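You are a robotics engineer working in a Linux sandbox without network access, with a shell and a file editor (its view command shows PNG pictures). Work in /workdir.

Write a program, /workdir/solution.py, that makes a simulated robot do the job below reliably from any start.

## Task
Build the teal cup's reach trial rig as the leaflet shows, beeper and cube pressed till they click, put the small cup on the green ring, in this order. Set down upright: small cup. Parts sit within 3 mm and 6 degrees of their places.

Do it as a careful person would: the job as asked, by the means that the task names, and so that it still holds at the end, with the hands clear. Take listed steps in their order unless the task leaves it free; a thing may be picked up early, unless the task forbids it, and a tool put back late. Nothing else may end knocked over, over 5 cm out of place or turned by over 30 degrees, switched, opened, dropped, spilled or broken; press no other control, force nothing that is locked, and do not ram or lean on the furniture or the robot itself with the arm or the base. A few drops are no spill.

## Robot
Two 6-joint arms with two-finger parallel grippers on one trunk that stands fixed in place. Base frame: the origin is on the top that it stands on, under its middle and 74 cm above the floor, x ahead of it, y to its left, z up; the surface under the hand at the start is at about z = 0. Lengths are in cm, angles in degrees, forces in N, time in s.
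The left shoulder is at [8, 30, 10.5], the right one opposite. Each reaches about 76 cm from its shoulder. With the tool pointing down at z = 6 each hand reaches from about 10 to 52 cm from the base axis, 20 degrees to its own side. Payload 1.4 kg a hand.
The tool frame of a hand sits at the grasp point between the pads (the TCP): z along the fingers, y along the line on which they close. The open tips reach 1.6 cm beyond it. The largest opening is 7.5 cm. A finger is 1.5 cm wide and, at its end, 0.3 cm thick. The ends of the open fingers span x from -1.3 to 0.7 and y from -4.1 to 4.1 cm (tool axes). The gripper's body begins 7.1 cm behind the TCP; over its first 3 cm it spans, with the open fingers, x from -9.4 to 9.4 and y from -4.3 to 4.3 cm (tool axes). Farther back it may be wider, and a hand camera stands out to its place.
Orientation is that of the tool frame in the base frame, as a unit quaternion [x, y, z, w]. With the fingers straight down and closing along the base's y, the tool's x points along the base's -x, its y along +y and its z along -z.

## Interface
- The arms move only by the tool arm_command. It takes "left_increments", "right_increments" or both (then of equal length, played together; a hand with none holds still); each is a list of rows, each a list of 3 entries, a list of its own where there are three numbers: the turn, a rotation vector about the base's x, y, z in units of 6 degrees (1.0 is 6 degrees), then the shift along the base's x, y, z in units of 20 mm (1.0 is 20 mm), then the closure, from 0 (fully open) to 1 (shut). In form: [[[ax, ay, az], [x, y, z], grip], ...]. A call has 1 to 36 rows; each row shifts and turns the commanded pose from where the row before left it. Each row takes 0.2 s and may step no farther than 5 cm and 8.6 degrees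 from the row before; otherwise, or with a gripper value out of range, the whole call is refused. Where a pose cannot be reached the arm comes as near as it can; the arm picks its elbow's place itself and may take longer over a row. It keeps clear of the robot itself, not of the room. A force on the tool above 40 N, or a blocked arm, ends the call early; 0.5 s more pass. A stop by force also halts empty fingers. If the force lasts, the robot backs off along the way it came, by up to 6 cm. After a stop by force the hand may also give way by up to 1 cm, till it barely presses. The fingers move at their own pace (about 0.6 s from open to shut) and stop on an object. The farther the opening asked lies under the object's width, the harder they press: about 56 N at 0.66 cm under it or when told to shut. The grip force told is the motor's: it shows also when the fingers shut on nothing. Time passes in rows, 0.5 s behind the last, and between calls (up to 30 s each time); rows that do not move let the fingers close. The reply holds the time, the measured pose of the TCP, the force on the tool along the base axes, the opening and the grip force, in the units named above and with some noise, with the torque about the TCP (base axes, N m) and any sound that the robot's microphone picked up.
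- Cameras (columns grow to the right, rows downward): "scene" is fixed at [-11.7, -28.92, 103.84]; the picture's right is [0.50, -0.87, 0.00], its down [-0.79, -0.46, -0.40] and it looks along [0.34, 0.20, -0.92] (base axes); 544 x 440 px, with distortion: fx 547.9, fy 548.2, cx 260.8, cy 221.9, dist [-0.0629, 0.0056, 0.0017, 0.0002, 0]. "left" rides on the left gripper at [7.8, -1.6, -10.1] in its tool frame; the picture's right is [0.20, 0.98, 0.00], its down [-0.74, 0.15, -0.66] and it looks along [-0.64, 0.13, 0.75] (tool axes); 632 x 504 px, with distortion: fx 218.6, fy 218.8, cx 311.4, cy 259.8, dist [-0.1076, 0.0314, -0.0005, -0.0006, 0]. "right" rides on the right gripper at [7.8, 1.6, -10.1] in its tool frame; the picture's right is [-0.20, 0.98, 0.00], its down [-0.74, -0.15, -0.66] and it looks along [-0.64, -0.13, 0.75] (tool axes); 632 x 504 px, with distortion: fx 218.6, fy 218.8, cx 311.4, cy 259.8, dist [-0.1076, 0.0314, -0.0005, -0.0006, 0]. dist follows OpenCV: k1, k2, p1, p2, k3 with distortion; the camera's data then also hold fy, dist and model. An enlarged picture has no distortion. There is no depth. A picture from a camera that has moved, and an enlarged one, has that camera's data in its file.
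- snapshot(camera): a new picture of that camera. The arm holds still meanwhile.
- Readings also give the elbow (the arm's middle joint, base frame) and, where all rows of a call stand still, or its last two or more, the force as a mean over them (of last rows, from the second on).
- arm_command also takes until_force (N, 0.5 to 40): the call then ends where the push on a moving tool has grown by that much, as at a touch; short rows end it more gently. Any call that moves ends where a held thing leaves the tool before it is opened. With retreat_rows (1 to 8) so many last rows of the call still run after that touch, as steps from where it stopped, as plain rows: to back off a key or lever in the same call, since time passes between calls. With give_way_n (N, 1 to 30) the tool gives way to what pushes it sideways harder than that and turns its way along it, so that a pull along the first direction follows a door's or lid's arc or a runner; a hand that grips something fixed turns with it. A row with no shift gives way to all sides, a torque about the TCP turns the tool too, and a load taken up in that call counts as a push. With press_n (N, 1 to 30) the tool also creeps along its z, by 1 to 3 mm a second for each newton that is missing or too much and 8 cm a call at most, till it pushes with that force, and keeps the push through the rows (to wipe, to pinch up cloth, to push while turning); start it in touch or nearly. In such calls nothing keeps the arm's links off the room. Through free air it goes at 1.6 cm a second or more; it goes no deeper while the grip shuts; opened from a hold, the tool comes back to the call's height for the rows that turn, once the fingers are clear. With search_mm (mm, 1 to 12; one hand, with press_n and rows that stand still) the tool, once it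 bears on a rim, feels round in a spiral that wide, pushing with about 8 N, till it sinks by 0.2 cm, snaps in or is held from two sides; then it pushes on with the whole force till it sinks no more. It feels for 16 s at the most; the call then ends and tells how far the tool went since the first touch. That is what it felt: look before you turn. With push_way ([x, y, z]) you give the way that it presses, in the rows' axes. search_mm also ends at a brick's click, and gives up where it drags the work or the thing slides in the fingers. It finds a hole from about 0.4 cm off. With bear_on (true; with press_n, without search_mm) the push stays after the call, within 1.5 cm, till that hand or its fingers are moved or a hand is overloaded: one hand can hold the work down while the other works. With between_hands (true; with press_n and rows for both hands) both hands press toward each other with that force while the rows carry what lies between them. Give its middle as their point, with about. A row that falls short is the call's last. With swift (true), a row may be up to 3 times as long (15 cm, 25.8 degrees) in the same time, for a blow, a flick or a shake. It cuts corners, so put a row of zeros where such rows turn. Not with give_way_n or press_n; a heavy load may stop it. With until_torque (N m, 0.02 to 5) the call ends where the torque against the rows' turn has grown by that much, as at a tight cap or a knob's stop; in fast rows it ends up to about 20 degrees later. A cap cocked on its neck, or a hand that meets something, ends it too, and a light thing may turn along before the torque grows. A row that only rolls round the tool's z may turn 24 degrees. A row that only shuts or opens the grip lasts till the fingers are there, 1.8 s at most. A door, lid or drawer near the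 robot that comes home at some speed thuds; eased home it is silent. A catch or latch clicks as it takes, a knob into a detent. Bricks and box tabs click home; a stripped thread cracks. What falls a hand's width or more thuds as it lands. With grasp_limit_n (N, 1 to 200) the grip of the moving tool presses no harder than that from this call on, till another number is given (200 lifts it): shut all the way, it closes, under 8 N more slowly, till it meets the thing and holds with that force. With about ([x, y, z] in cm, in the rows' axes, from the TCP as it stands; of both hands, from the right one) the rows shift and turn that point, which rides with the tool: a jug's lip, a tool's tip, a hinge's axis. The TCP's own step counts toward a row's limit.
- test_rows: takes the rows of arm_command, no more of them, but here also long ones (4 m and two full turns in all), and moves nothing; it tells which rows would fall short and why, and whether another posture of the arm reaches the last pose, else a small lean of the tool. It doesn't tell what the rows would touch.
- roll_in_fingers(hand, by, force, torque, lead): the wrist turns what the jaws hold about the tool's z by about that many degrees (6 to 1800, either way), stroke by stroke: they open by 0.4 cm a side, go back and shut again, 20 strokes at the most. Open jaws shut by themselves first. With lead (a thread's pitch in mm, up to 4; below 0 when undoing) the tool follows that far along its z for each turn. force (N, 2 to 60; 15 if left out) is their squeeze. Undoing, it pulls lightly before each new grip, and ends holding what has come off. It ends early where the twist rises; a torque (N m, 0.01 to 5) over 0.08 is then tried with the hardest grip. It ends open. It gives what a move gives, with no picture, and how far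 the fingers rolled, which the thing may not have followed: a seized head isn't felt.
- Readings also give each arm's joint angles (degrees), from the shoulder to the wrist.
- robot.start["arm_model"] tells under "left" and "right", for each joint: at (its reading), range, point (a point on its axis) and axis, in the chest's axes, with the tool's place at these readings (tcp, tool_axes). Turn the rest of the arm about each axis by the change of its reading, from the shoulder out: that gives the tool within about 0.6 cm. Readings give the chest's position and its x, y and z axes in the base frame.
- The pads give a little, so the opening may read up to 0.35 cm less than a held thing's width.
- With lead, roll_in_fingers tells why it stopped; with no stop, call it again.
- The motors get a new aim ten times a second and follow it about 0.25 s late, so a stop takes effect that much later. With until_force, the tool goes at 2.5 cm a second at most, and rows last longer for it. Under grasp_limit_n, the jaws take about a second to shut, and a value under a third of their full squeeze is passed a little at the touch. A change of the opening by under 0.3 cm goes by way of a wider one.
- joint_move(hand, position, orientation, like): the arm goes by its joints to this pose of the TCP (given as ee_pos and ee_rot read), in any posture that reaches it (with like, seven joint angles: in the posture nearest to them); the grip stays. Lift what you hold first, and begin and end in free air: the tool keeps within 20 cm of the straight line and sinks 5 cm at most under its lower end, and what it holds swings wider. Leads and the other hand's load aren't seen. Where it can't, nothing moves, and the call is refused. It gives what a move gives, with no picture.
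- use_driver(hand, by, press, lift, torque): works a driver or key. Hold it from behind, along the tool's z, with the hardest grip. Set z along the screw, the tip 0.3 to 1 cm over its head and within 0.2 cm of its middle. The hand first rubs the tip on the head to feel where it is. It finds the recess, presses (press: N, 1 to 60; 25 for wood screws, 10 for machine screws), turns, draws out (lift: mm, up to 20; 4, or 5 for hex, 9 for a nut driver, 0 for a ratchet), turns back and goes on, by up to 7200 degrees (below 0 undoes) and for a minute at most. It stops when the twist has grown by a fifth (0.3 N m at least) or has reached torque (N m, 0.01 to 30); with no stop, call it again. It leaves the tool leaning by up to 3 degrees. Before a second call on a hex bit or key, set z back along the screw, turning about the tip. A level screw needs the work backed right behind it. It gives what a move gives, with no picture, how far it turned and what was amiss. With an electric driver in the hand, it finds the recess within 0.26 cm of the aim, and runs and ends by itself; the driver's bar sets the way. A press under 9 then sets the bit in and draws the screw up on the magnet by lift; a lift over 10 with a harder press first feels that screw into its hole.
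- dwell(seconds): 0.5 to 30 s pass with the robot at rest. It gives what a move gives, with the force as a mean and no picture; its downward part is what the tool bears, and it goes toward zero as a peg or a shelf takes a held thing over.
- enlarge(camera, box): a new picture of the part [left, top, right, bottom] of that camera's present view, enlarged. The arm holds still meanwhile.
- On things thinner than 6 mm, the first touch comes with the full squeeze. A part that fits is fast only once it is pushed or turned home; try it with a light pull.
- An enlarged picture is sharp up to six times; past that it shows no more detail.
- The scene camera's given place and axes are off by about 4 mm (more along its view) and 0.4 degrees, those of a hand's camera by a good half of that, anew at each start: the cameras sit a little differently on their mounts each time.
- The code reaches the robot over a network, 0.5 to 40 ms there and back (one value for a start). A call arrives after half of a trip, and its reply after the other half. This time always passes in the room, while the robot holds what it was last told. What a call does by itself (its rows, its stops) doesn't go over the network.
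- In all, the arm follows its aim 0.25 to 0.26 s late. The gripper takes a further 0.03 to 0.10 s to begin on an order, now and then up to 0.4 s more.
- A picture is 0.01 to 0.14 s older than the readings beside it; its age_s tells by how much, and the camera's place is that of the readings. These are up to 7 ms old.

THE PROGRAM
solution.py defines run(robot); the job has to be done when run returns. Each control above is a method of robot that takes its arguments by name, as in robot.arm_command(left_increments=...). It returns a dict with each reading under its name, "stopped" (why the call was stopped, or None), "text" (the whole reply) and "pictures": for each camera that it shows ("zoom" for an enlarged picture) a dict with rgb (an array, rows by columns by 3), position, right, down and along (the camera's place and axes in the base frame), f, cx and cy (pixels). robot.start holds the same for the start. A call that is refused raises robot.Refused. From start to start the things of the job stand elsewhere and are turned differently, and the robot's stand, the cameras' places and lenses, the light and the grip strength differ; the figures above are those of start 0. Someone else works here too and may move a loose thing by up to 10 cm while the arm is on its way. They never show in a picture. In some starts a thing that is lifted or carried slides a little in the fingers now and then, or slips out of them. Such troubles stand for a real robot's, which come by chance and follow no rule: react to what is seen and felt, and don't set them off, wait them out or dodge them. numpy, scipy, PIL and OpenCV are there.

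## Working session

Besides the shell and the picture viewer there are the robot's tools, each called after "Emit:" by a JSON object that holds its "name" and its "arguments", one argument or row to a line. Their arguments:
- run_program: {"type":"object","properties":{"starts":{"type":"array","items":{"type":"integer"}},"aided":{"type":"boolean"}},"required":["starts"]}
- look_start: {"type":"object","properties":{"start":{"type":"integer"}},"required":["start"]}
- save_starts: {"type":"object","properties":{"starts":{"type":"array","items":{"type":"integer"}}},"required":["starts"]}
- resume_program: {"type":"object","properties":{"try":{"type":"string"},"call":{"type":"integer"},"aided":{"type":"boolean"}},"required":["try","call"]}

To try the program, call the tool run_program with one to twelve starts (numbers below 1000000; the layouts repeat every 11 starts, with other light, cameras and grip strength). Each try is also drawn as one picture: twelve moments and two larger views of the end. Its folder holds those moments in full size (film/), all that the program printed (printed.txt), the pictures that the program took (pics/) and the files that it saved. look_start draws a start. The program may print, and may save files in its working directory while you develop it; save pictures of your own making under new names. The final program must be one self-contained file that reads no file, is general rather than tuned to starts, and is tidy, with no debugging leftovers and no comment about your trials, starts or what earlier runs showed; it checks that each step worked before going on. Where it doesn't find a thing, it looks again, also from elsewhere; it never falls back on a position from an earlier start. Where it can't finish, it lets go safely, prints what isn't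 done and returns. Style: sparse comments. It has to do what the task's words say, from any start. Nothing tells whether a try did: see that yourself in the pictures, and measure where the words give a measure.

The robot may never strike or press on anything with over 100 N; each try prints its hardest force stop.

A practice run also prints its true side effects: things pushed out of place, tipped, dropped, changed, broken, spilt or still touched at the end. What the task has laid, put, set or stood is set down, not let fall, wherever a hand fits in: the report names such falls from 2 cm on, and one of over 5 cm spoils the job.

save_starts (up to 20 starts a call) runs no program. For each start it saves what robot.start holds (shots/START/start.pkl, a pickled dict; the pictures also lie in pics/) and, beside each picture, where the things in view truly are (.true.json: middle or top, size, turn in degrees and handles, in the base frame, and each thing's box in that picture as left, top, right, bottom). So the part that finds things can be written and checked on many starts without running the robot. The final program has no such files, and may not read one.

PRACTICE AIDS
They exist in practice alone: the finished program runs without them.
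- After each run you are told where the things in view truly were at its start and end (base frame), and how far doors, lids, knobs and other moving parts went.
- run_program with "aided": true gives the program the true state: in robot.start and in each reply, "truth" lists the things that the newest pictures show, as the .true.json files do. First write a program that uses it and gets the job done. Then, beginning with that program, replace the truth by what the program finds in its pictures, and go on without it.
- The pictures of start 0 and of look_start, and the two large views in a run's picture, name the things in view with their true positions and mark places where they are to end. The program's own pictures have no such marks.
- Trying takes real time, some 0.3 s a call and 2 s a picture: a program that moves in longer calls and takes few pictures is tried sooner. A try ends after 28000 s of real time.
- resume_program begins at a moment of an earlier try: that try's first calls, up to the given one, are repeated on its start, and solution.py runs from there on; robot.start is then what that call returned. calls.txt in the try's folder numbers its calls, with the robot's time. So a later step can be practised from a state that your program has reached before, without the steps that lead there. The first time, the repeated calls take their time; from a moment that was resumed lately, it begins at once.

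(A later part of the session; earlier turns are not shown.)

```bash
cd /workdir && cat src/e_world.py src/d_arm.py
```

```text
# ---------------------------------------------------------------- what is where

ANCHORS = {"base": slice(22, 25), "board": slice(25, 28)}
PLANAR = [0, 1, 5]
WORK_AREA = np.array([[7.0, -75.0], [41.0, 28.0]])
IN_HAND = spread([0.15, 0.03, 0.15], [0.3, 1.5, 0.3])
ENOUGH = dict(base=0.5, board=0.0, beeper=0.4, post=0.35, screen=0.4, rail=0.4, cube=0.35, cup=0.25)
CONVINCING = 0.2
SCAN_STEP = 0.3
RESTS = dict(beeper=(0, 180, 90), post=(0, 90), cube=(0, 90), cup=(0, 90))     # tilts at which a part may come to lie
SAME_OUTLINE = dict(beeper=[(180, 0)], cup=[(180, 0)], cube=[(180, 0), (90, 0), (90, 90), (90, 180), (90, 270)])


def about(thing, pivot):
    """The matrix that turns twists about a pivot into twists about a thing's origin."""
    return np.block([[np.eye(3), np.cross(pivot - thing.place, np.eye(3)).T], [np.zeros((3, 3)), np.eye(3)]])


def planar(shift, yaw):
    return spread([shift, shift, 0], [0, 0, yaw])


class World:
    """The things on the table and the arm's errors, kept up to date by a Kalman filter on fits to hand camera pictures."""

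    def __init__(self, robot, arm):
        self.robot, self.arm = robot, arm
        self.things, self.held, self.grip, self.first_grip = {}, None, None, None
        self.covariance = np.diag(np.r_[ERROR_SIGMA, np.full(6, 1e-4)] ** 2)
        self.last_q, self.views = arm.q, [View(robot.start["pictures"]["right"])]
        self.eye = inverse(reading_pose(robot.start)) @ self.views[0].told

    @property
    def camera(self):
        return self.arm.now @ self.eye

    def calibrate(self, views):
        """Finds where the camera really sits on the hand, from the fingers in its pictures."""
        tool, solids = tool_frame((0, 0, 50)), hand_shape(self.arm.opening, paint="dark")
        fingers = Thing("fingers", tool, solids[:2] + solids[3:5] + solids[6:])
        fit = Fit(views, tool @ self.eye, [fingers], [fingers], {"camera": np.diag(spread(0.2, 0.2))}, {}).search().refine()
        if fit.support(fingers)[0] > 0.3:
            self.eye = inverse(tool) @ fit.camera

    def take(self, thing, grasp):
        """The pads centre a thing and square it; only within their plane does it keep its offset from the grasp."""
        offset = twist_between(inverse(grasp), inverse(self.arm.now) @ thing.pose)
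        self.grip = self.first_grip = nudged(inverse(grasp), offset * [1, 0, 1, 0, 1, 0])
        thing.carrier, self.held = "camera", thing

    def leave(self, carrier=None):
        self.carry()
        self.held.carrier, self.held = carrier, None

    def carry(self):
        if self.held:
            self.held.pose = self.arm.now @ self.grip

    def put(self, thing, pose):
        for rider in self.things.values():
            if rider.carrier is thing:
                rider.pose = pose @ inverse(thing.pose) @ rider.pose
        thing.pose = pose
        if thing is self.held:
            self.grip = inverse(self.arm.now) @ pose

    def unsettle(self, name, shift, yaw):
        self.covariance[ANCHORS[name], ANCHORS[name]] += np.diag(planar(shift, yaw)[PLANAR] ** 2)

    def ground(self, place, inset=0.0):
        for name, top in (("board", BOARD_TOP), ("base", PLATE_TOP)):
            under = self.things.get(name)
            if under and (np.abs(apply(inverse(under.pose), place)[:2]) < under.high[:2] - inset).all():
                return top
        return 0.0

    def standing(self, thing):
        return frame((*thing.centre[:2], self.ground(thing.centre)), yaw_of(thing.pose))

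    def snapshot(self):
        kept = 0.97 * np.exp(-norm(self.arm.q - self.last_q) / 30)
        self.arm.error[REST] *= kept
        self.covariance[REST] *= kept
        self.covariance[:, REST] *= kept
        self.covariance[REST, REST] += np.diag((1 - kept ** 2) * ERROR_SIGMA[REST] ** 2)
        self.last_q, self.views = self.arm.q, [View(self.robot.snapshot(camera="right")["pictures"]["right"])]

    def enlarge(self, points):
        """Adds an enlarged picture of these points to the latest snapshot."""
        view = self.views[0]
        pixels = np.clip(view.project(apply(inverse(self.camera), points)), 0, view.size)
        low, high = pixels.min(0), pixels.max(0)
        size = view.size * np.clip(((high - low + 24) / view.size).max(), 0.2, 0.7)
        corner = np.clip((low + high - size) / 2, 0, view.size - size)
        reply = self.robot.enlarge(camera="right", box=[int(v) for v in (*corner, *(corner + size))])
        self.views.append(View(reply["pictures"]["zoom"]))

    def hand(self):
        return Thing("hand", self.arm.now, hand_shape(self.arm.opening, 0.08), "camera")

    def fit(self, used, own):
        """A fit to the latest pictures, ready to be run, with the filter's doubts as its shared errors."""
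        self.carry()
        root = np.linalg.cholesky(self.covariance + 1e-12 * np.eye(28))
        probes = self.arm.pose(np.tile(self.arm.q, (22, 1)), self.arm.error + 1e-4 * np.eye(22)) @ self.eye
        shared = {"camera": twist_between(self.camera, probes).T / 1e-4 @ root[:22]}
        shared.update({self.things[name]: np.eye(6)[:, PLANAR] @ root[rows] for name, rows in ANCHORS.items() if name in self.things})
        fit = Fit(self.views, self.camera, [*self.things.values(), self.hand()], used, shared, own)
        fit.root = root
        return fit

    def accept(self, fit):
        self.arm.error = self.arm.error + fit.root[:22] @ fit.state[:28]
        self.arm.error[REST] += twist_between(self.arm.now, fit.camera @ inverse(self.eye))
        self.covariance = fit.root @ np.linalg.inv(fit.information)[:28, :28] @ fit.root.T
        if self.held:
            self.grip = inverse(self.arm.now) @ self.held.pose

    @staticmethod
    def margin(fit, thing, taken=None):
        """By how much the pictures show more of a thing than is needed to believe in it."""
        share, count = fit.support(thing, taken)
        return share - ENOUGH[thing.kind] if count > 8 else -1.0

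    def confirm(self, needed, own, helpers=(), wider=None, search=True):
        """Refits things near where they should be, with the wider doubts too if the match is poor.

        If the pictures don't bear them out, nothing is changed and the answer is False.
        """
        best = 0.0, None, None
        for doubts in [own, {**own, **wider}] if wider else [own]:
            fit = self.fit([*needed, *helpers], doubts)
            fit = fit.search().refine() if search else fit.refine((8, 5, 3, 2))
            margin = min(self.margin(fit, thing) for thing in needed)
            if margin > best[0]:
                best = margin + 0.05, fit, fit.state
            fit.undo()
            if margin > CONVINCING:
                break
        _, fit, state = best
        if fit:
            fit.set(state)
            self.accept(fit)
        return fit is not None

    def take_bearings(self, without=None):
        """Corrects the camera's pose by the things that are still where they were."""
        marks = [t for t in self.things.values() if t is not self.held and t.kind != "cup"]
        marks = [t for t in marks if without is None or without not in (t, t.carrier)]
        fit = self.fit(marks, {t: planar(0.05, 0.3) for t in marks if t.kind not in ANCHORS}).search().refine()
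        share, count = np.transpose([fit.support(t) for t in marks])
        if share @ count > 0.45 * max(count.sum(), 40):
            self.accept(fit)
        else:
            fit.undo()

    def in_hand(self, scale=1.0):
        """The ways in which the held thing may have shifted between the pads."""
        self.carry()
        return about(self.held, self.arm.now[:3, 3]) @ np.kron(np.eye(2), self.arm.now[:3, :3]) * IN_HAND * scale

    def scan(self, thing, way, steps, least):
        """Shifts a thing along a way to where the pictures show its ends best. False if they show too little anywhere."""
        self.carry()
        start, results = thing.pose, [(least, 0.0)]
        for shift in SCAN_STEP * np.array(steps):
            self.put(thing, frame(shift * way) @ start)
            fit = self.fit([thing], {thing: self.in_hand(0.8) if thing is self.held else planar(0.12, 0.5)}).refine((4, 2))
            results.append((fit.support_along(way) - 0.02 * (shift != 0), shift))
            fit.undo()
        share, shift = max(results)
        self.put(thing, frame(shift * way) @ start)
        return share > least

    def find_ends(self, thing, reach):
        """Corrects the place of a long, level thing along its length."""
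        size, count = thing.high - thing.low, int(reach / SCAN_STEP)
        way = thing.pose[:3, size.argmax()]
        if size.max() < 10 or abs(way[2]) > 0.5:
            return True
        return self.scan(thing, way, [0], 0.28) or self.scan(thing, way, range(-count, count + 1), 0.26)

    def follow_slide(self):
        """Finds how far the held thing has slid down between the pads since it was taken."""
        down = self.arm.now[2, :3] * [-1, 0, -1]
        steps_so_far = np.clip(np.rint((self.grip - self.first_grip)[:3, 3] @ down / SCAN_STEP), 0, 11)
        self.scan(self.held, self.arm.now[:3, :3] @ down, np.arange(-1, 12) - steps_so_far, 0.08)

    def gap_under(self, thing, pose):
        return min(point[2] - self.ground(point, 0.4) for point in apply(pose, hull_points(thing)))

    def grounded(self, thing, pose):
        """The pose at which a thing looks the same in the snapshot, and rests on what is beneath it."""
        ray = apply(pose, thing.middle) - self.camera[:3, 3]
        return frame(-ray * self.gap_under(thing, pose) / ray[2]) @ pose

    def tell_faces(self, thing):
        """Tries the other ways in which a thing may lie with much the same outline. True if another face is up."""
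        options, results = [(thing.pose, 4.0), (self.grounded(thing, thing.levelled()), 0.5)], []
        for k, way in enumerate([(0, 0)] + SAME_OUTLINE.get(thing.kind, [])):
            for pose, tilt in options:
                thing.pose = pose @ thing.tipped(*way)
                doubt = about(thing, thing.centre) * spread([0.3, 0.3, 0.1 + tilt / 20], [tilt, tilt, 4])
                share, count = self.fit([thing], {thing: doubt}).search().refine((9, 5, 3, 2)).support(thing)
                results.append(((share - ENOUGH[thing.kind] + 0.02 * (k == 0) - 0.01 * tilt) * count, k > 0, thing.pose))
        _, other, thing.pose = max(results, key=lambda result: result[0])
        return other

    def guesses(self, thing, group, area, others):
        """Poses of a thing that the colours in the snapshot suggest, the likeliest first."""
        flat = [t for t in others if t.kind in ANCHORS]
        maps, found = paint_maps(self.views[0], self.camera, [t for t in others if t not in flat] + [self.hand()], flat), []
        height, tilt = PLATE_TOP * (thing.kind not in ANCHORS), 22 * thing.strayed
        bounds = np.c_[area, [0, height], [-tilt, tilt], [-tilt, tilt], [-180, 180]]
        for rest in map(thing.at_rest, RESTS.get(thing.kind, [0]) if thing.strayed else [0]):
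            at_origin = [Thing(t.name, rest @ inverse(thing.pose) @ t.pose) for t in group]
            for score, move in likely_poses(self.views[0], self.camera, maps, at_origin, *bounds, 5):
                found.append((score, self.grounded(thing, move @ rest) if height else move))
        return [pose for _, pose in sorted(found, key=lambda pair: -pair[0])]

    def seek(self, thing, group=None, reach=np.inf):
        """Searches the snapshot, within reach of its last place, for a thing or for the group of things that stand on it."""
        group, area = group or [thing], np.clip(thing.centre[:2] + [[-reach], [reach]], *WORK_AREA)
        poses, covariance = {t: t.pose for t in self.things.values()}, self.covariance.copy()
        others = [t for t in poses if t not in group and thing not in (t, t.carrier)]
        own, least, taken = {t: planar(0.1, 0.5) for t in group if t is not thing}, 0.1, None
        if thing.kind in ANCHORS:
            self.unsettle(thing.name, 0.8, 3.0)
            least = 0.0
        elif thing.strayed:
            taken = KDTree(Outline(self.views[0], self.camera, others, range(len(others)), 1.5).pixels)
        best = -1.0, None, None
        for pose in self.guesses(thing, group, area, others):
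            self.put(thing, pose)
            if thing.kind not in ANCHORS:
                own[thing] = about(thing, thing.centre) * (spread([0.6, 0.6, 0.4], [5, 5, 7]) if thing.strayed else planar(0.8, 6))
            fit = self.fit(group + [thing], own).search().refine()
            margins = np.array([self.margin(fit, t, taken) for t in group])
            if (margins > least).mean() > 0.5 and np.median(margins) > best[0]:
                best = np.median(margins), fit, fit.state
            for t, old in poses.items():
                t.pose = old
            if best[0] > CONVINCING:
                break
        _, fit, state = best
        if not fit:
            self.covariance = covariance
            return False
        fit.set(state)
        self.accept(fit)
        return True


# ---------------------------------------------------------------- the arm

JOINTS = [0, 1, 3, 4, 5, 6]
TRAIL = np.array([0.16, 0.15, 0.45, 0.34, 0.33, 0.31])      # degrees by which friction lets a joint trail its command
SHOULDER_TRAIL = np.array([0, 0.06, 0, 0, 0, 0])            # and more for each N m on the shoulder
DROOP = np.array([0, 0, -0.3, 0.15, 0, 0])                  # degrees to be added to a command in any case
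STIFFNESS = np.array([80, 80, 80, 10, 10, 10]) * DEG        # N m per degree
LOADS = np.triu(np.tile([1.3, 1.0, 0.5, 1.0], (4, 1))) * 0.0981

# What the readings don't show: joint offsets, sag per N m, the foot's place, and a remainder that changes with posture.
OFFSET, SAG, FOOT, REST = slice(0, 6), slice(6, 10), slice(10, 16), slice(16, 22)
ERROR_MEAN = np.r_[np.zeros(6), 0.05, -0.1, 0.6, 0.65, np.zeros(12)]
ERROR_SIGMA = np.r_[np.full(6, 2.0), 0.15, 0.2, 0.4, 0.5, spread(0.5, 0.7), spread(0.15, 0.35)]


def reading_pose(reply, hand="right"):
    T = frame(reply[hand + "_ee_pos"])
    T[:3, :3] = Rotation.from_quat(reply[hand + "_ee_rot"]).as_matrix()
    return T


def increments(poses, closure):
    steps = twist_between(poses[:-1], poses[1:])
    return [[(step[3:] / DEG / 6).tolist(), (step[:3] / 2).tolist(), float(closure)] for step in steps]


class Kinematics:
    """Joint angles are in degrees, as read; all methods also take stacks of them."""

    def __init__(self, start):
        model, chest = start["arm_model"]["right"], np.array(start["chest position"])
        self.home = np.array(model["at"])[JOINTS]
        self.low, self.high = (np.array(model["range"])[JOINTS] + [1.2, -1.2]).T
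        self.points, self.axes = np.array(model["point"])[JOINTS] + chest, np.array(model["axis"])[JOINTS]
        self.axes /= norm(self.axes)[:, None]
        self.tool = frame(np.array(model["tcp"]) + chest)
        self.tool[:3, :3] = Rotation.from_matrix(np.transpose(model["tool_axes"])).as_matrix()
        self.error = ERROR_MEAN.copy()

    def chain(self, q):
        """The joints' places and axes, and the tool's pose, as the robot reckons them."""
        links = np.zeros(q.shape + (4, 4)) + np.eye(4)
        links[..., :3, :3] = turn(self.axes * (q - self.home)[..., None] * DEG)
        links[..., :3, 3] = self.points - apply(links, self.points)
        for j in range(1, 6):
            links[..., j, :, :] = links[..., j - 1, :, :] @ links[..., j, :, :]
        return apply(links, self.points), (links[..., :3, :3] @ self.axes[..., None])[..., 0], links[..., 5, :, :] @ self.tool

    def torque(self, q):
        """What the arm's weight puts on its four middle joints."""
        points, axes, T = self.chain(q)
        masses = np.concatenate([(points[..., 1:4, :] + points[..., 2:5, :]) / 2, apply(T, [-4, 0, -12])[..., None, :]], -2)
        levers = masses[..., None, :, :] - points[..., 1:5, None, :]
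        return ((np.cross(UP, levers) * axes[..., 1:5, None, :]).sum(-1) * LOADS).sum(-1)

    def true_chain(self, q, error=None):
        """The joints' places and axes, and the tool's pose, where they really are."""
        error = self.error if error is None else error
        bent = q + error[..., OFFSET]
        bent[..., 1:5] += error[..., SAG] * self.torque(q)
        points, axes, T = self.chain(bent)
        foot = nudged(frame(self.points[0]), error[..., FOOT]) @ frame(-self.points[0])
        return apply(foot[..., None, :, :], points), axes @ np.swapaxes(foot[..., :3, :3], -1, -2), nudged(foot @ T, error[..., REST])

    def pose(self, q, error=None):
        return self.true_chain(q, error)[2]

    @staticmethod
    def jacobian(points, axes, at):
        return np.swapaxes(np.concatenate([np.cross(axes, at[..., None, :] - points), axes], -1), -1, -2) * DEG

    def solve(self, targets, tip=(0, 0, 0), start=None):
        """Joint angles for tool poses, and how far they miss. Out of reach, the tool leans to keep its point tip in place."""
        shift = frame(tip)
        targets = targets @ shift
        if start is None:
            way = targets[..., :2, 3] - self.points[0, :2]
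            bearing = np.arctan2(way[..., 1], way[..., 0]) / DEG
            yaw = np.arctan2(-targets[..., 0, 1], targets[..., 1, 1]) / DEG
            start = np.stack(np.broadcast_arrays(bearing, 20.0, 90.0, 70.0, 90.0, wrap(bearing - yaw)), -1)
        q = np.clip(start + np.zeros(targets.shape[:-2] + (6,)), self.low, self.high)
        weight = np.array([1, 1, 1, 2.5, 2.5, 6])
        for _ in range(25):
            points, axes, T = self.true_chain(q)
            miss = twist_between(T @ shift, targets)
            J = self.jacobian(points, axes, apply(T, tip)) * weight[:, None]
            push = ((miss * weight)[..., None] * J).sum(-2)
            free = ~((q >= self.high) & (push > 0) | (q <= self.low) & (push < 0))
            J = J * free[..., None, :]
            step = np.linalg.solve(np.swapaxes(J, -1, -2) @ J + 1e-5 * np.eye(6), (push * free)[..., None])[..., 0]
            if np.abs(step).max() < 0.005:
                break
            q = np.clip(q + step / np.maximum(1, np.abs(step).max(-1, keepdims=True) / 20), self.low, self.high)
        return q, norm(miss[..., :3]) + 10 * norm(miss[..., 3:])


class Arm(Kinematics):
    """Moves the right arm, allowing for the friction in its soft joints."""

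    SUBSETS = (np.arange(1, 64)[:, None] >> np.arange(6)) & 1

    def __init__(self, robot):
        super().__init__(robot.start)
        self.robot, self.closure, self.clicked, self.snags = robot, 0.0, False, []
        self.read(robot.start)
        self.aim, self.bias = self.q.copy(), DROOP

    def read(self, reply):
        """Joint angles from all the rounded readings together."""
        q = np.array(reply["right_joint angles"])[JOINTS]
        points, axes, T = self.chain(q)
        noise = spread(0.012, 0.06)
        J = self.jacobian(points, axes, T[:3, 3]) / noise[:, None]
        self.q = q + np.linalg.solve(J.T @ J + np.eye(6) / 0.035 ** 2, J.T @ (twist_between(T, reading_pose(reply)) / noise))
        self.opening = reply["right_grip_width"]
        self.stopped = reply.get("stopped") or ("out of reach" if "out of reach" in reply.get("text", "") else None)
        self.clicked |= any(word in str(reply.get("heard")) for word in ("snap", "click"))

    @property
    def now(self):
        return self.pose(self.q)

    def command(self, aims, stride=3.0, rests=1, **options):
        """Leads the commanded joint angles through aims."""
        rows = [self.aim]
        for aim in aims:
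            between = self.chain(np.linspace(rows[-1], aim, 9))[2]
            steps = twist_between(between[:-1], between[1:])
            count = np.ceil(8 * max(norm(steps[:, :3]).max() / stride, norm(steps[:, 3:]).max() / DEG / min(7.5, 2.5 * stride), 1e-6))
            rows.extend(np.linspace(rows[-1], aim, int(count) + 1)[1:])
        rows = np.array(rows + rows[-1:] * rests)
        for first in range(0, len(rows) - 1, 36):
            part = rows[first:first + 37]
            self.read(self.robot.arm_command(right_increments=increments(self.chain(part)[2], self.closure), **options))
            self.aim = part[-1]
            if self.stopped:
                self.aim = self.q + self.bias
                return

    def follow(self, path, stride=3.0, free=True, rests=1, learning=0.6):
        """Moves through joint angles, with each command far enough ahead to overcome friction."""
        path = np.clip(path, self.low, self.high)
        steps = np.diff(np.vstack([self.q, path]), axis=0)
        leads = np.sign(steps) * (np.abs(steps) > 0.02) * (TRAIL + SHOULDER_TRAIL * np.abs(self.torque(path)[:, :1]))
        self.command(path + self.bias + leads, stride, rests)
        if not free:
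            return
        self.bias = self.bias + learning * np.clip(path[-1] - self.q, -1, 1) * (leads[-1] != 0)
        if self.stopped or np.abs(self.bias).max() > 2 or norm(twist_between(self.now, self.pose(path[-1]))[:3]) > 1.5:
            self.snag()

    def snag(self):
        self.snags.append(self.q)
        self.bias = DROOP
        raise Trouble(f"the arm was held up ({self.stopped or 'it fell short'})")

    def back_off(self, height):
        """Rises into free air, where the readings tell anew what the motors are aiming at."""
        self.straight(raised(self.now, height), stride=1.0, free=False)
        self.aim = self.q + self.bias

    def straight(self, target, tip=(0, 0, 0), stride=1.5, free=True):
        """Moves the tool's point tip along a straight line."""
        start = self.now @ frame(tip)
        twist = twist_between(start, target @ frame(tip))
        count = int(np.ceil(max(norm(twist[:3]) / stride, norm(twist[3:]) / DEG / 4, 1e-6)))
        shares = np.r_[0.05 / max(norm(twist[:3]), 0.5), np.arange(1, count + 1) / count]
        poses = nudged(start, shares[:, None] * twist) @ inverse(frame(tip))
        self.follow(self.solve(poses, tip, self.q)[0], 1.2 * stride, free)

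    def nudge(self, target, tip, tolerance, free=True):
        """One step toward a nearby pose by the fewest joints that will do, since each joint that slips adds scatter."""
        points, axes, T = self.true_chain(self.q)
        miss = twist_between(T @ frame(tip), target @ frame(tip)) / tolerance
        J = self.jacobian(points, axes, apply(T, tip)) / tolerance[:, None] * self.SUBSETS[:, None]
        steps = np.linalg.solve(np.swapaxes(J, 1, 2) @ J + 0.05 * np.eye(6), (miss @ J)[..., None])[..., 0]
        steps = np.clip(self.q + steps, self.low, self.high) * self.SUBSETS - self.q * self.SUBSETS
        cost = norm(miss - (J @ steps[..., None])[..., 0]) ** 2 + 0.07 ** 2 * (J ** 2).sum((1, 2))
        self.follow([self.q + steps[cost.argmin()]], 0.5, free, rests=3, learning=0.35)

    def settle(self, target, tip, tolerance, tries=7):
        """Works the tool to within tolerance of a nearby pose, or of the nearest that it can reach."""
        target = self.pose(self.solve(target, tip, self.q)[0])
        for attempt in range(tries + 1):
            miss = norm(twist_between(self.now @ frame(tip), target @ frame(tip)) / tolerance)
            if miss < 1 + 0.1 * attempt or attempt == tries or self.clicked:
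                return
            self.nudge(target, tip, tolerance)

    def push(self, force, tip, seconds=0.4):
        """Bears on what the tool's point tip touches with that force, and with none in other directions."""
        points, axes, T = self.true_chain(self.q)
        torque = np.asarray(force) @ self.jacobian(points, axes, apply(T, tip))[:3] / DEG / 100
        aim = np.clip(self.q + self.bias + torque / STIFFNESS, self.low - 1, self.high + 1)
        self.command([aim], 1.0, int(seconds / 0.2))

    def jaws(self, opening, **options):
        self.closure = np.clip(1 - opening / 7.5, 0, 1)
        self.command([], rests=2, **options)
```

```bash
cd /workdir && cat src/a_geom.py src/b_shapes.py src/f_plan.py
```

```text
"""Builds the reach trial rig with the right arm, guided by model fits in its hand camera's pictures."""
from dataclasses import dataclass
from functools import partial

import cv2
import numpy as np
from scipy.ndimage import maximum_filter1d
from scipy.spatial import ConvexHull, KDTree
from scipy.spatial.transform import Rotation

DEG = np.pi / 180
UP = np.array([0.0, 0.0, 1.0])


class Trouble(Exception):
    """A step did not work out."""


class Lost(Exception):
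    """A thing can't be got at any more."""


# ---------------------------------------------------------------- geometry

def frame(position=(0, 0, 0), yaw=0.0):
    T = np.eye(4)
    c, s = np.cos(yaw * DEG), np.sin(yaw * DEG)
    T[:2, :2] = [[c, -s], [s, c]]
    T[:3, 3] = position
    return T


def tool_frame(position, yaw=0.0, lean=0.0, roll=0.0):
    """Fingers down; a positive lean swings their tips away from the camera's side."""
    T = frame(position)
    T[:3, :3] = Rotation.from_euler("ZYX", [yaw, -lean, roll], degrees=True).as_matrix() * [-1, 1, -1]
    return T


def inverse(T):
    return np.linalg.inv(T)


def apply(T, points):
    points = np.asarray(points, float)
    if T.ndim == 2:
        return points @ T[:3, :3].T + T[:3, 3]
    return (T[..., :3, :3] @ points[..., None])[..., 0] + T[..., :3, 3]


def turn(vector):
    """Rotation matrices for rotation vectors."""
    angle = norm(vector)[..., None, None] + 1e-12
    K = np.cross(np.eye(3), vector[..., None, :]) / angle
    return np.eye(3) + np.sin(angle) * K + (1 - np.cos(angle)) * K @ K


def nudged(T, twist):
    """T shifted by twist[:3] and turned about its own origin by twist[3:], both in the outer axes."""
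    out = T + np.zeros(twist.shape[:-1] + (4, 4))
    out[..., :3, 3] += twist[..., :3]
    out[..., :3, :3] = turn(twist[..., 3:]) @ out[..., :3, :3]
    return out


def twist_between(A, B):
    R = B[..., :3, :3] @ np.swapaxes(A[..., :3, :3], -1, -2)
    vector = Rotation.from_matrix(R.reshape(-1, 3, 3)).as_rotvec().reshape(R.shape[:-1])
    return np.concatenate([B[..., :3, 3] - A[..., :3, 3], vector], -1)


def raised(T, height):
    return frame((0, 0, height)) @ T


def yaw_of(T):
    return np.arctan2(T[1, 0], T[0, 0]) / DEG


def tilt_of(T):
    return np.arccos(np.clip(T[2, 2], -1, 1)) / DEG


def wrap(angle, period=360.0):
    return (angle + period / 2) % period - period / 2


def norm(v):
    return np.linalg.norm(v, axis=-1)


def spread(shift, turn):
    """Standard deviations of a twist, from cm and degrees."""
    return np.r_[np.broadcast_to(shift, 3), np.broadcast_to(turn, 3) * DEG]


# ---------------------------------------------------------------- shapes

PAINT = dict(
    wood=(205, 165, 100), board=(170, 125, 75), plate=(128, 125, 125), dark=(48, 46, 46), green=(55, 135, 55),
    blue=(50, 80, 180), white=(200, 195, 190), orange=(215, 100, 35), metal=(185, 175, 165), slot=(95, 88, 82),
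    teal=(58, 122, 106), yellow=(215, 185, 7), lining=(170, 165, 155), hand=(48, 46, 46))
MATERIAL = {name: k for k, name in enumerate(PAINT)}
TONE_AXES = np.array([[0.2, 0.2, 0.2], [1.0, -1.0, 0.0], [0.45, 0.45, -0.9]], np.float32)


def tone(rgb):
    """Log brightness and two log colour ratios: differences of these don't depend on the light."""
    return np.log(np.asarray(rgb, np.float32) + 10) @ TONE_AXES.T


TONES = tone(list(PAINT.values()))


class Block:
    """A convex solid, given by its corners."""

    def __init__(self, corners, paint):
        self.corners = np.asarray(corners, float)
        self.material = MATERIAL[paint]
        self.planes = np.unique(ConvexHull(self.corners).equations.round(6), axis=0)

    def hit(self, origin, rays):
        rate = rays @ self.planes[:, :3].T
        rate[np.abs(rate) < 1e-9] = 1e-9
        t = -(self.planes[:, :3] @ origin + self.planes[:, 3]) / rate
        entry = np.where(rate < 0, t, -np.inf)
        face, near = entry.argmax(1), entry.max(1)
        met = (near > 0) & (near < np.where(rate > 0, t, np.inf).min(1))
        return np.where(met, near, np.inf), self.planes[face, :3]

    def edges(self, eye, step):
        on = np.abs(self.corners @ self.planes[:, :3].T + self.planes[:, 3]) < 1e-4
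        pairs = np.argwhere(np.triu(on.astype(int) @ on.T >= 2, 1))
        return [line(self.corners[i], self.corners[j], step) for i, j in pairs]


class Tube:
    """An upright tube, or a cylinder if it has no bore."""

    def __init__(self, x, y, bore, radius, z0, z1, paint):
        self.centre = np.array([x, y, 0.0])
        self.bore, self.radius, self.z0, self.z1 = bore, radius, z0, z1
        self.material = MATERIAL[paint]
        angles = np.arange(12) * np.pi / 6
        self.corners = np.array([[x + radius * np.cos(a), y + radius * np.sin(a), z] for a in angles for z in (z0, z1)])

    def hit(self, origin, rays):
        o = origin - self.centre
        best, normal = np.full(len(rays), np.inf), np.zeros_like(rays)
        a, b = (rays[:, :2] ** 2).sum(1) + 1e-12, rays[:, :2] @ o[:2]
        for radius, side in ((self.radius, 1), (self.bore, -1)):
            if radius > 0:
                root = b * b - a * (o[:2] @ o[:2] - radius ** 2)
                t = (-b - side * np.sqrt(np.abs(root))) / a
                p = o + t[:, None] * rays
                met = (root > 0) & (t > 0) & (t < best) & (p[:, 2] > self.z0) & (p[:, 2] < self.z1)
                best[met], normal[met] = t[met], p[met] * [1, 1, 0] * side / radius
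        for z, side in ((self.z1, 1), (self.z0, -1)):
            t = (z - o[2]) / np.where(np.abs(rays[:, 2]) < 1e-9, 1e-9, rays[:, 2])
            r = norm(o[:2] + t[:, None] * rays[:, :2])
            met = (t > 0) & (t < best) & (r >= self.bore) & (r <= self.radius)
            best[met], normal[met] = t[met], UP * side
        return best, normal

    def edges(self, eye, step):
        out = []
        for radius in filter(None, (self.bore, self.radius)):
            a = np.linspace(0, 2 * np.pi, max(16, int(2 * np.pi * radius / step)), endpoint=False)
            outward = np.c_[np.cos(a), np.sin(a), 0 * a]
            out += [(self.centre + radius * outward + UP * z, np.cross(UP, outward)) for z in (self.z0, self.z1)]
        to_eye = (eye - self.centre)[:2]
        if norm(to_eye) > self.radius:
            for side in (1, -1):
                a = np.arctan2(to_eye[1], to_eye[0]) + side * np.arccos(self.radius / norm(to_eye))
                p = self.centre + self.radius * np.array([np.cos(a), np.sin(a), 0])
                out.append(line(p + UP * self.z0, p + UP * self.z1, step))
        return out


class Band(Tube):
    """A tube whose edges are too faint to be measured."""

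    def edges(self, eye, step):
        return []


class Ring(Tube):
    """A level ring of round wire."""

    def __init__(self, x, y, z, radius, wire, paint):
        super().__init__(x, y, radius - wire, radius + wire, z - wire, z + wire, paint)
        self.middle, self.core, self.wire = np.array([x, y, z]), radius, wire

    def hit(self, origin, rays):
        t, normal = super().hit(origin, rays)
        near = np.flatnonzero(np.isfinite(t))
        for _ in range(14):
            p = origin + t[near, None] * rays[near] - self.middle
            out = p - p * [1, 1, 0] * self.core / norm(p[:, :2])[:, None]
            t[near] += norm(out) - self.wire
        normal[near] = out / norm(out)[:, None]
        t[near[norm(out) > self.wire + 0.002]] = np.inf
        return t, normal

    def edges(self, eye, step):
        a = np.linspace(0, 2 * np.pi, int(2 * np.pi * self.core / step), endpoint=False)
        outward = np.c_[np.cos(a), np.sin(a), 0 * a]
        core, along = self.middle + self.core * outward, np.cross(UP, outward)
        across = np.cross(core - eye, along)
        return [(core + side * self.wire * across / norm(across)[:, None], along) for side in (-1, 1)]


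def line(a, b, step):
    length = norm(b - a)
    count = max(1, int(round(length / step * min(1.0, (4.0 / length) ** 0.35))))
    if length < 0.2:
        count = 0
    shares = (np.arange(count) + 1.0) / (count + 1)
    return a + shares[:, None] * (b - a), np.tile((b - a) / length, (count, 1))


def box(x, y, size_x, size_y, z0, z1, paint):
    return Block([[x + a * size_x / 2, y + b * size_y / 2, z] for a in (-1, 1) for b in (-1, 1) for z in (z0, z1)], paint)


def collar(x, y, inner, outer, z0, z1, paint):
    wall, middle = (outer - inner) / 2, (outer + inner) / 4
    return ([box(x + s * middle, y, wall, outer, z0, z1, paint) for s in (-1, 1)]
            + [box(x, y + s * middle, outer, wall, z0, z1, paint) for s in (-1, 1)])


def marker(yaw):
    """The white patches of the pattern on one side of the cube."""
    patches = np.array([(-2, 0, -1, 0), (-1, 0, 0, 1), (0, 1, -2, -1), (1, 2, -1, 1)]) * 0.427
    return [Block(apply(frame((0, 0, 1.76), yaw), [(x, y, z) for x in (1.8, 1.815) for y in p[:2] for z in p[2:]]), "white")
            for p in patches]


# Every thing has its origin in the middle of its underside; lengths are in cm.
PLATE_TOP, BOARD_TOP, SOCKET_TOP = 1.4, 0.8, 3.6
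POST_X, POST_Y, POST_LENGTH = 8.0, 5.5, 11.0
BEEPER_SEAT, CUP_SEAT = (-6.0, -2.0), (4.0, -2.5)
KIT = {"post 1": (-8.5, -0.5), "post 2": (-2.0, -0.5), "cube": (3.5, -0.5), "beeper": (10.0, -0.5),
       "screen": (0.0, 6.0), "rail": (-1.0, -7.5)}
SHAPES = {
    "base": [box(0, 0, 21.92, 15.9, 0, PLATE_TOP, "plate"),
             Tube(*BEEPER_SEAT, 2.06, 2.44, PLATE_TOP, 2.0, "dark"),
             Ring(*CUP_SEAT, 1.63, 4.01, 0.31, "green"),
             *[b for s in (-1, 1) for b in collar(s * POST_X, POST_Y, 2.2, 3.06, PLATE_TOP, SOCKET_TOP, "dark")],
             *[box(s * POST_X, POST_Y, 2.2, 2.2, PLATE_TOP, 1.45, "dark") for s in (-1, 1)]],
    "board": [box(0, 0, 24.96, 18.0, 0, BOARD_TOP, "board"),
              *[b for post in ("post 1", "post 2") for b in collar(*KIT[post], 2.36, 3.02, BOARD_TOP, 2.0, "board")],
              *[box(s * 5, KIT["screen"][1] + t * 0.7, 1.95, 0.8, BOARD_TOP, 2.4, "board") for s in (-1, 1) for t in (-1, 1)]],
    "beeper": [Tube(0, 0, 0, 1.96, 0, 2.34, "blue"), Tube(0, 0, 0, 1.39, 2.34, 2.37, "white")],
    "post": [box(0, 0, 0.8, 0.8, 0, POST_LENGTH - 0.02, "slot"), box(0, 0, 0.8, 0.8, POST_LENGTH - 0.02, POST_LENGTH, "metal"),
             *[box(a * 0.65, b * 0.65, 0.66, 0.66, 0, POST_LENGTH, "metal") for a in (-1, 1) for b in (-1, 1)]],
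    "screen": [box(0, 0, 14.93, 0.43, 0.02, 7.56, "orange")],
    "rail": [box(0, 0, 18.93, 2.85, 1.03, 1.8, "dark"), box(0, 0, 0.95, 0.95, 1.8, 3.0, "dark"),
             *[box(s * 8.025, 0, 2.88, 2.85, 0, 1.03, "dark") for s in (-1, 1)]],
    "cube": [box(0, 0, 3.6, 3.6, 0, 3.58, "white"), *[b for yaw in range(0, 360, 90) for b in marker(yaw)],
             box(0, 0, 3.62, 2.56, 0.48, 3.04, "dark"), box(0, 0, 2.56, 3.62, 0.48, 3.04, "dark")],
    "cup": [Band(0, 0, 3.18, 3.31, 0, 3.03, "teal"), Tube(0, 0, 3.2, 3.312, 0.22, 0.38, "white"),
            Tube(0, 0, 3.18, 3.33, 3.03, 5.68, "yellow"), Tube(0, 0, 3.18, 3.31, 5.68, 8.08, "teal"),
            Tube(0, 0, 3.16, 3.18, 0.2, 6.85, "lining"), Band(0, 0, 0, 3.16, 0.15, 0.3, "lining")],
}


# Sections of a finger in the tool frame: z, x of its front and back, y of its inside and outside from the jaw's plane.
FINGER = np.array([[1.56, 0.55, -0.5, 0.02, 0.26], [-1.13, 0.57, -3.0, 0.165, 0.78], [-5.2, 0.58, -7.0, 0.39, 2.42],
                   [-7.1, 0.58, -7.0, 0.39, 2.42]])


def hand_shape(opening, margin=0.0, paint="hand"):
    """The gripper in its tool frame: two tapered fingers, the body and the motor."""
    solids = [Block([[x, side * (opening / 2 + y), z + margin] for z, front, back, inner, outer in FINGER[k:k + 2]
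                     for x in (front + margin, back - margin) for y in (inner - margin, outer + margin)], paint)
              for side in (-1, 1) for k in range(3)]
    return solids + [box(-4.1, 0, 10.6, 2 * max(4.8, opening / 2 + 2.6), -9.5, -6.0, "hand"), box(-4.4, 0, 6.6, 6.6, -18, -9.5, "hand")]


class Thing:
    """A rigid thing at an estimated pose. It moves along with its carrier: another thing, or "camera"."""

    def __init__(self, name, pose, solids=None, carrier=None):
        self.name, self.kind, self.pose, self.carrier = name, name.split()[0], pose, carrier
        self.solids = solids or SHAPES[self.kind]
        corners = np.vstack([s.corners for s in self.solids])
        self.corners, self.low, self.high = corners[ConvexHull(corners).vertices], corners.min(0), corners.max(0)
        self.middle, self.radius = (self.low + self.high) / 2, norm(self.high - self.low) / 2
        self.strayed = False

    @property
    def place(self):
        return self.pose[:3, 3]

    @property
    def centre(self):
        return apply(self.pose, self.middle)

    @property
    def top(self):
        return apply(self.pose, self.corners)[:, 2].max()

    def tipped(self, tilt, yaw=0):
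        """The move, in its own frame, that tips it over about its middle."""
        return nudged(frame(self.middle, yaw), np.r_[0, 0, 0, frame(yaw=yaw)[:3, 1] * tilt * DEG]) @ frame(-self.middle)

    def at_rest(self, tilt):
        """Its pose when it lies tipped over on the origin."""
        pose = self.tipped(tilt)
        return raised(pose, -apply(pose, self.corners)[:, 2].min())

    def levelled(self):
        """Its pose, turned about its middle till one of its axes is upright."""
        axis = self.pose[:3, np.abs(self.pose[2, :3]).argmax()]
        tilt = Rotation.align_vectors([UP * axis[2]], [axis])[0].as_rotvec()
        return nudged(self.pose @ frame(self.middle), np.r_[0, 0, 0, tilt]) @ frame(-self.middle)


def cast(things, origin, rays):
    """Distance, material, normal and owner of what each unit ray meets first; the table lies behind it all."""
    distance = np.where(rays[:, 2] < -1e-3, -origin[2] / np.minimum(rays[:, 2], -1e-3), 1e3)
    material, owner = np.full(len(rays), MATERIAL["wood"]), np.full(len(rays), -1)
    normal = np.tile(UP, (len(rays), 1))
    for k, thing in enumerate(things):
        near = np.flatnonzero(norm(np.cross(rays, thing.centre - origin)) < thing.radius + 0.1)
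        if not len(near):
            continue
        R = thing.pose[:3, :3]
        local_origin, local_rays = (origin - thing.place) @ R, rays[near] @ R
        for solid in thing.solids:
            t, n = solid.hit(local_origin, local_rays)
            met = t < distance[near]
            at = near[met]
            distance[at], material[at], normal[at], owner[at] = t[met], solid.material, n[met] @ R.T, k
    return distance, material, normal, owner



# ---------------------------------------------------------------- keeping clear

ROUND = ("beeper", "cup")
# Middle and half sizes of what is not surveyed: the table, its far side, and the robot's own mast and feet.
FIXTURES = [((0, 0, -5), (200, 200, 5)), ((60, 0, 0), (19, 200, 8)), ((65, 0, 0), (20, 200, 27)),
            ((0, 0, 0), (2, 2, 90)), ((0, 0, 0), (5.5, 5.5, 3)),
            ((6, -30, 0), (4.5, 4.5, 12)), ((6, -30, 0), (5.5, 12, 4)), ((6, 30, 0), (6, 6, 40))]
UPPER_ARM_RADIUS = 3.6


def hand_balls(opening):
    """The gripper and its camera as balls in the tool frame: x, y, z, radius."""
    balls = [(x, y, -7.7, 1.6) for x in (-8.5, -5.9, -3.1, -0.5) for y in (-3, 0, 3)]
    balls += [(-8, 0, -10, 2.2), (-4.4, 0, -11, 3.4), (-4.4, 0, -14, 3.6), (-4.4, 0, -17.5, 4.0)]
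    balls += [(8.4, 1.7, -10.8, 2.6), (4.5, 1.2, -11.2, 1.2), (2.3, 0.8, -11.4, 1.2), (0, 0.5, -11.7, 1.2)]
    for z in (1.35, 0.4, -0.8, -2.0, -3.2, -4.4, -5.8):
        front, inner, outer = (np.interp(-z, -FINGER[:, 0], FINGER[:, k]) for k in (1, 3, 4))
        radius = max(0.25, (outer - inner) / 2)
        heel = np.interp(z, (-4.8, 1.56), (-9.9, -0.5))
        balls += [(x, side * (opening / 2 + inner + radius), z, radius) for side in (-1, 1)
                  for x in np.linspace(front - radius, heel + radius, int((front - heel) / 1.6) + 2)]
    return np.array(balls)


def hull_points(thing):
    counts = np.ceil((thing.high - thing.low) / 1.8).astype(int) + 1
    points = np.stack(np.meshgrid(*map(np.linspace, thing.low, thing.high, counts)), -1).reshape(-1, 3)
    points = points[((points == thing.low) | (points == thing.high)).any(1)]
    if thing.kind in ROUND:
        points[:, :2] /= np.maximum(1, norm(points[:, :2]) / thing.high[0])[:, None]
    return points


class Planner:
    def __init__(self, arm, world):
        self.arm, self.world = arm, world

    def boxes(self, without):
        """Obstacles as boxes: frames, half sizes and the rounding of their upright edges."""
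        boxes = [(frame(middle), half, 0) for middle, half in FIXTURES]
        for thing in self.world.things.values():
            if thing is not self.world.held and thing is not without:
                for part in thing.solids if thing.kind in ANCHORS else [thing]:
                    low, high = (thing.low, thing.high) if part is thing else (part.corners.min(0), part.corners.max(0))
                    rounded = thing.kind in ROUND or isinstance(part, Tube)
                    boxes.append((thing.pose @ frame((low + high) / 2), (high - low) / 2, rounded * (high - low)[0] / 2))
        return [np.array(column, np.float32) for column in zip(*boxes)]

    def clearances(self, q, opening, without=None):
        """For a stack of postures, how far the arm and what it holds stay from each obstacle."""
        balls = hand_balls(opening)
        if self.world.held:
            load = apply(self.world.grip, hull_points(self.world.held))
            balls = np.vstack([balls, np.c_[load, np.zeros(len(load))]])
        points, _, T = self.arm.true_chain(q)
        links = np.concatenate([np.linspace(points[:, 2], points[:, 3], 6, axis=1), points[:, 4:5]], 1)
        centres = np.concatenate([apply(T[:, None], balls[:, :3]), links], 1).astype(np.float32)
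        radii = np.r_[balls[:, 3], np.full(links.shape[1], 3.8)]
        gaps = []
        for pose, half, rounding in zip(*self.boxes(without)):
            out = np.abs((centres - pose[:3, 3]) @ pose[:3, :3]) - half
            side = np.hypot(*np.maximum(out[..., :2] + rounding, 0).T).T - rounding + np.minimum(out[..., :2].max(-1) + rounding, 0)
            gap = np.hypot(np.maximum(side, 0), np.maximum(out[..., 2], 0)) + np.minimum(np.maximum(side, out[..., 2]), 0)
            gaps.append((gap - radii).min(1))
        upper_arm, out = points[:, 2:3] - points[:, 1:2], centres[:, :len(balls)] - points[:, 1:2]
        along = np.clip((out * upper_arm).sum(-1) / norm(upper_arm) ** 2, 0, 1)
        gaps.append((norm(out - along[..., None] * upper_arm) - UPPER_ARM_RADIUS - balls[:, 3]).min(1))
        return np.transpose(gaps)

    def rate(self, poses, opening, tip=(0, 0, 0), without=None, wary=False):
        """Postures for tool poses, and a cost for falling short, nearing a joint's limit or crowding something.

        If wary, it also wants a way out upward, an elbow that is not tightly folded, and more room from the fixtures.
        """
        q, miss = self.arm.solve(poses, tip)
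        margin = np.minimum(q - self.arm.low, self.arm.high - q)
        gaps = self.clearances(q.reshape(-1, 6), opening, without).reshape(miss.shape + (-1,))
        cost = 3 * miss + (np.maximum(1 - margin / 8, 0) ** 2).sum(-1)
        cost += (np.maximum(1.3 - gaps, 0) ** 2).sum(-1) + 20 * np.maximum(0.15 - gaps, 0).max(-1)
        cost += sum(2 * np.exp(-(norm(q - snag) / 20) ** 2) for snag in self.arm.snags)
        if wary:
            cost += self.arm.solve(raised(poses, 5), start=q)[1] + np.maximum(q[..., 2] - 130, 0) / 3
            cost += np.maximum(3.5 - gaps[..., 1:len(FIXTURES)], 0).max(-1)
        return q, cost

    def route(self, goal, opening):
        """Joint angles that lead to goal clear of everything: straight there if possible, else by one or two detours."""
        start = self.arm.q
        gaps = self.clearances(np.array([start, goal]), opening)
        if gaps[1].min() < -0.5:
            raise Trouble("there is no room for the hand")
        needed = np.minimum(gaps.min(0), 1.8) - 0.2

        def shortfall(path):
            ends = np.vstack([start, path])
            samples = np.vstack([np.linspace(a, b, int(np.abs(b - a).max() / 2) + 3) for a, b in zip(ends, ends[1:])])
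            return (needed - self.clearances(samples, opening)).max()

        best = shortfall([goal]), [goal]
        if best[0] <= 0:
            return best[1]
        random = np.random.default_rng(4)
        shares = np.sort(random.choice([0, 0, 0.25, 0.5, 0.75, 1, 1], (400, 2)), axis=1)
        poses = self.arm.pose(start + shares[..., None] * (goal - start))
        scale = random.uniform(0.1, 1, (400, 1, 1))
        shifts = (random.normal(size=(400, 1, 6)) + 0.4 * random.normal(size=(400, 2, 6))) * scale * spread([7, 7, 0], [0, 0, 15])
        shifts[..., 2] = np.maximum(random.uniform(8, 27, (400, 1)) - poses[..., 2, 3], 0)
        vias, _ = self.arm.solve(nudged(poses, shifts), start=start + shares[..., None] * (goal - start))
        paths = np.concatenate([vias, np.tile(goal, (400, 1, 1))], 1)
        free = (self.clearances(vias.reshape(-1, 6), opening) >= needed).all(1).reshape(-1, 2).all(1)
        length = norm(np.diff(paths, axis=1, prepend=np.tile(start, (400, 1, 1)))).sum(1)
        for path in paths[free][np.argsort(length[free])]:
            best = min(best, (shortfall(path), path), key=lambda pair: pair[0])
            if best[0] <= 0:
                break
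        if best[0] > 0.7:
            raise Trouble("no clear way was found for the arm")
        return best[1]

    def viewpoints(self, spot):
        """Postures from which the hand camera looks down on a spot, best first and each from another side."""
        poses = np.array([tool_frame((0, 0, height + spot[2] / 2), yaw, lean)
                          for yaw in range(-90, 121, 30) for lean in (-10, 0, 15, 30, 45) for height in (17.5, 21)])
        eyes, rays = apply(poses, self.world.eye[:3, 3]) - spot[2] * UP, poses[:, :3, :3] @ np.array([-0.2, 0, 1])
        poses[:, :2, 3] = spot[:2] - (eyes - rays * eyes[:, 2:] / rays[:, 2:])[:, :2]
        q, cost = self.rate(poses, self.arm.opening)
        cost = (cost + norm(q - self.arm.q) / 150 + norm(rays[:, :2]) + 0.5 * np.abs(poses[:, 0, 1])).reshape(8, -1)
        q = q.reshape(8, -1, 6)[np.arange(8), cost.argmin(1)]
        return q[np.argsort(cost.min(1))]

    def free_spots(self, thing, count=12):
        """Level places between the things of the job with the most room round them."""
        places = np.array([t.place for t in self.world.things.values() if t is not thing])
        grid = np.stack(np.meshgrid(np.arange(14, 31), np.arange(places[:, 1].min(), places[:, 1].max()), [0]), -1).reshape(-1, 3)
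        around = (norm(thing.high[:2]) + 1) * np.array([(0, 0, 0), (1, 0, 0), (0, 1, 0), (-1, 0, 0), (0, -1, 0)])
        heights = np.array([[self.world.ground(point) for point in spot + around] for spot in grid])
        grid = (grid + heights[:, :1] * UP)[np.ptp(heights, axis=1) == 0]
        room = np.full(len(grid), np.inf)
        for pose, half, _ in zip(*self.boxes(thing)):
            gap = norm(np.maximum(np.abs(apply(inverse(pose), grid)) - half, 0)[:, :2])
            room = np.minimum(room, np.where(pose[2, 3] + half[2] > grid[:, 2] + 0.1, gap, np.inf))
        spots = []
        for spot in grid[np.argsort(-room)][:(room > norm(around[1])).sum()]:
            if len(spots) < count and all(norm(spot - other) > 5 for other in spots):
                spots.append(spot)
        return spots
```

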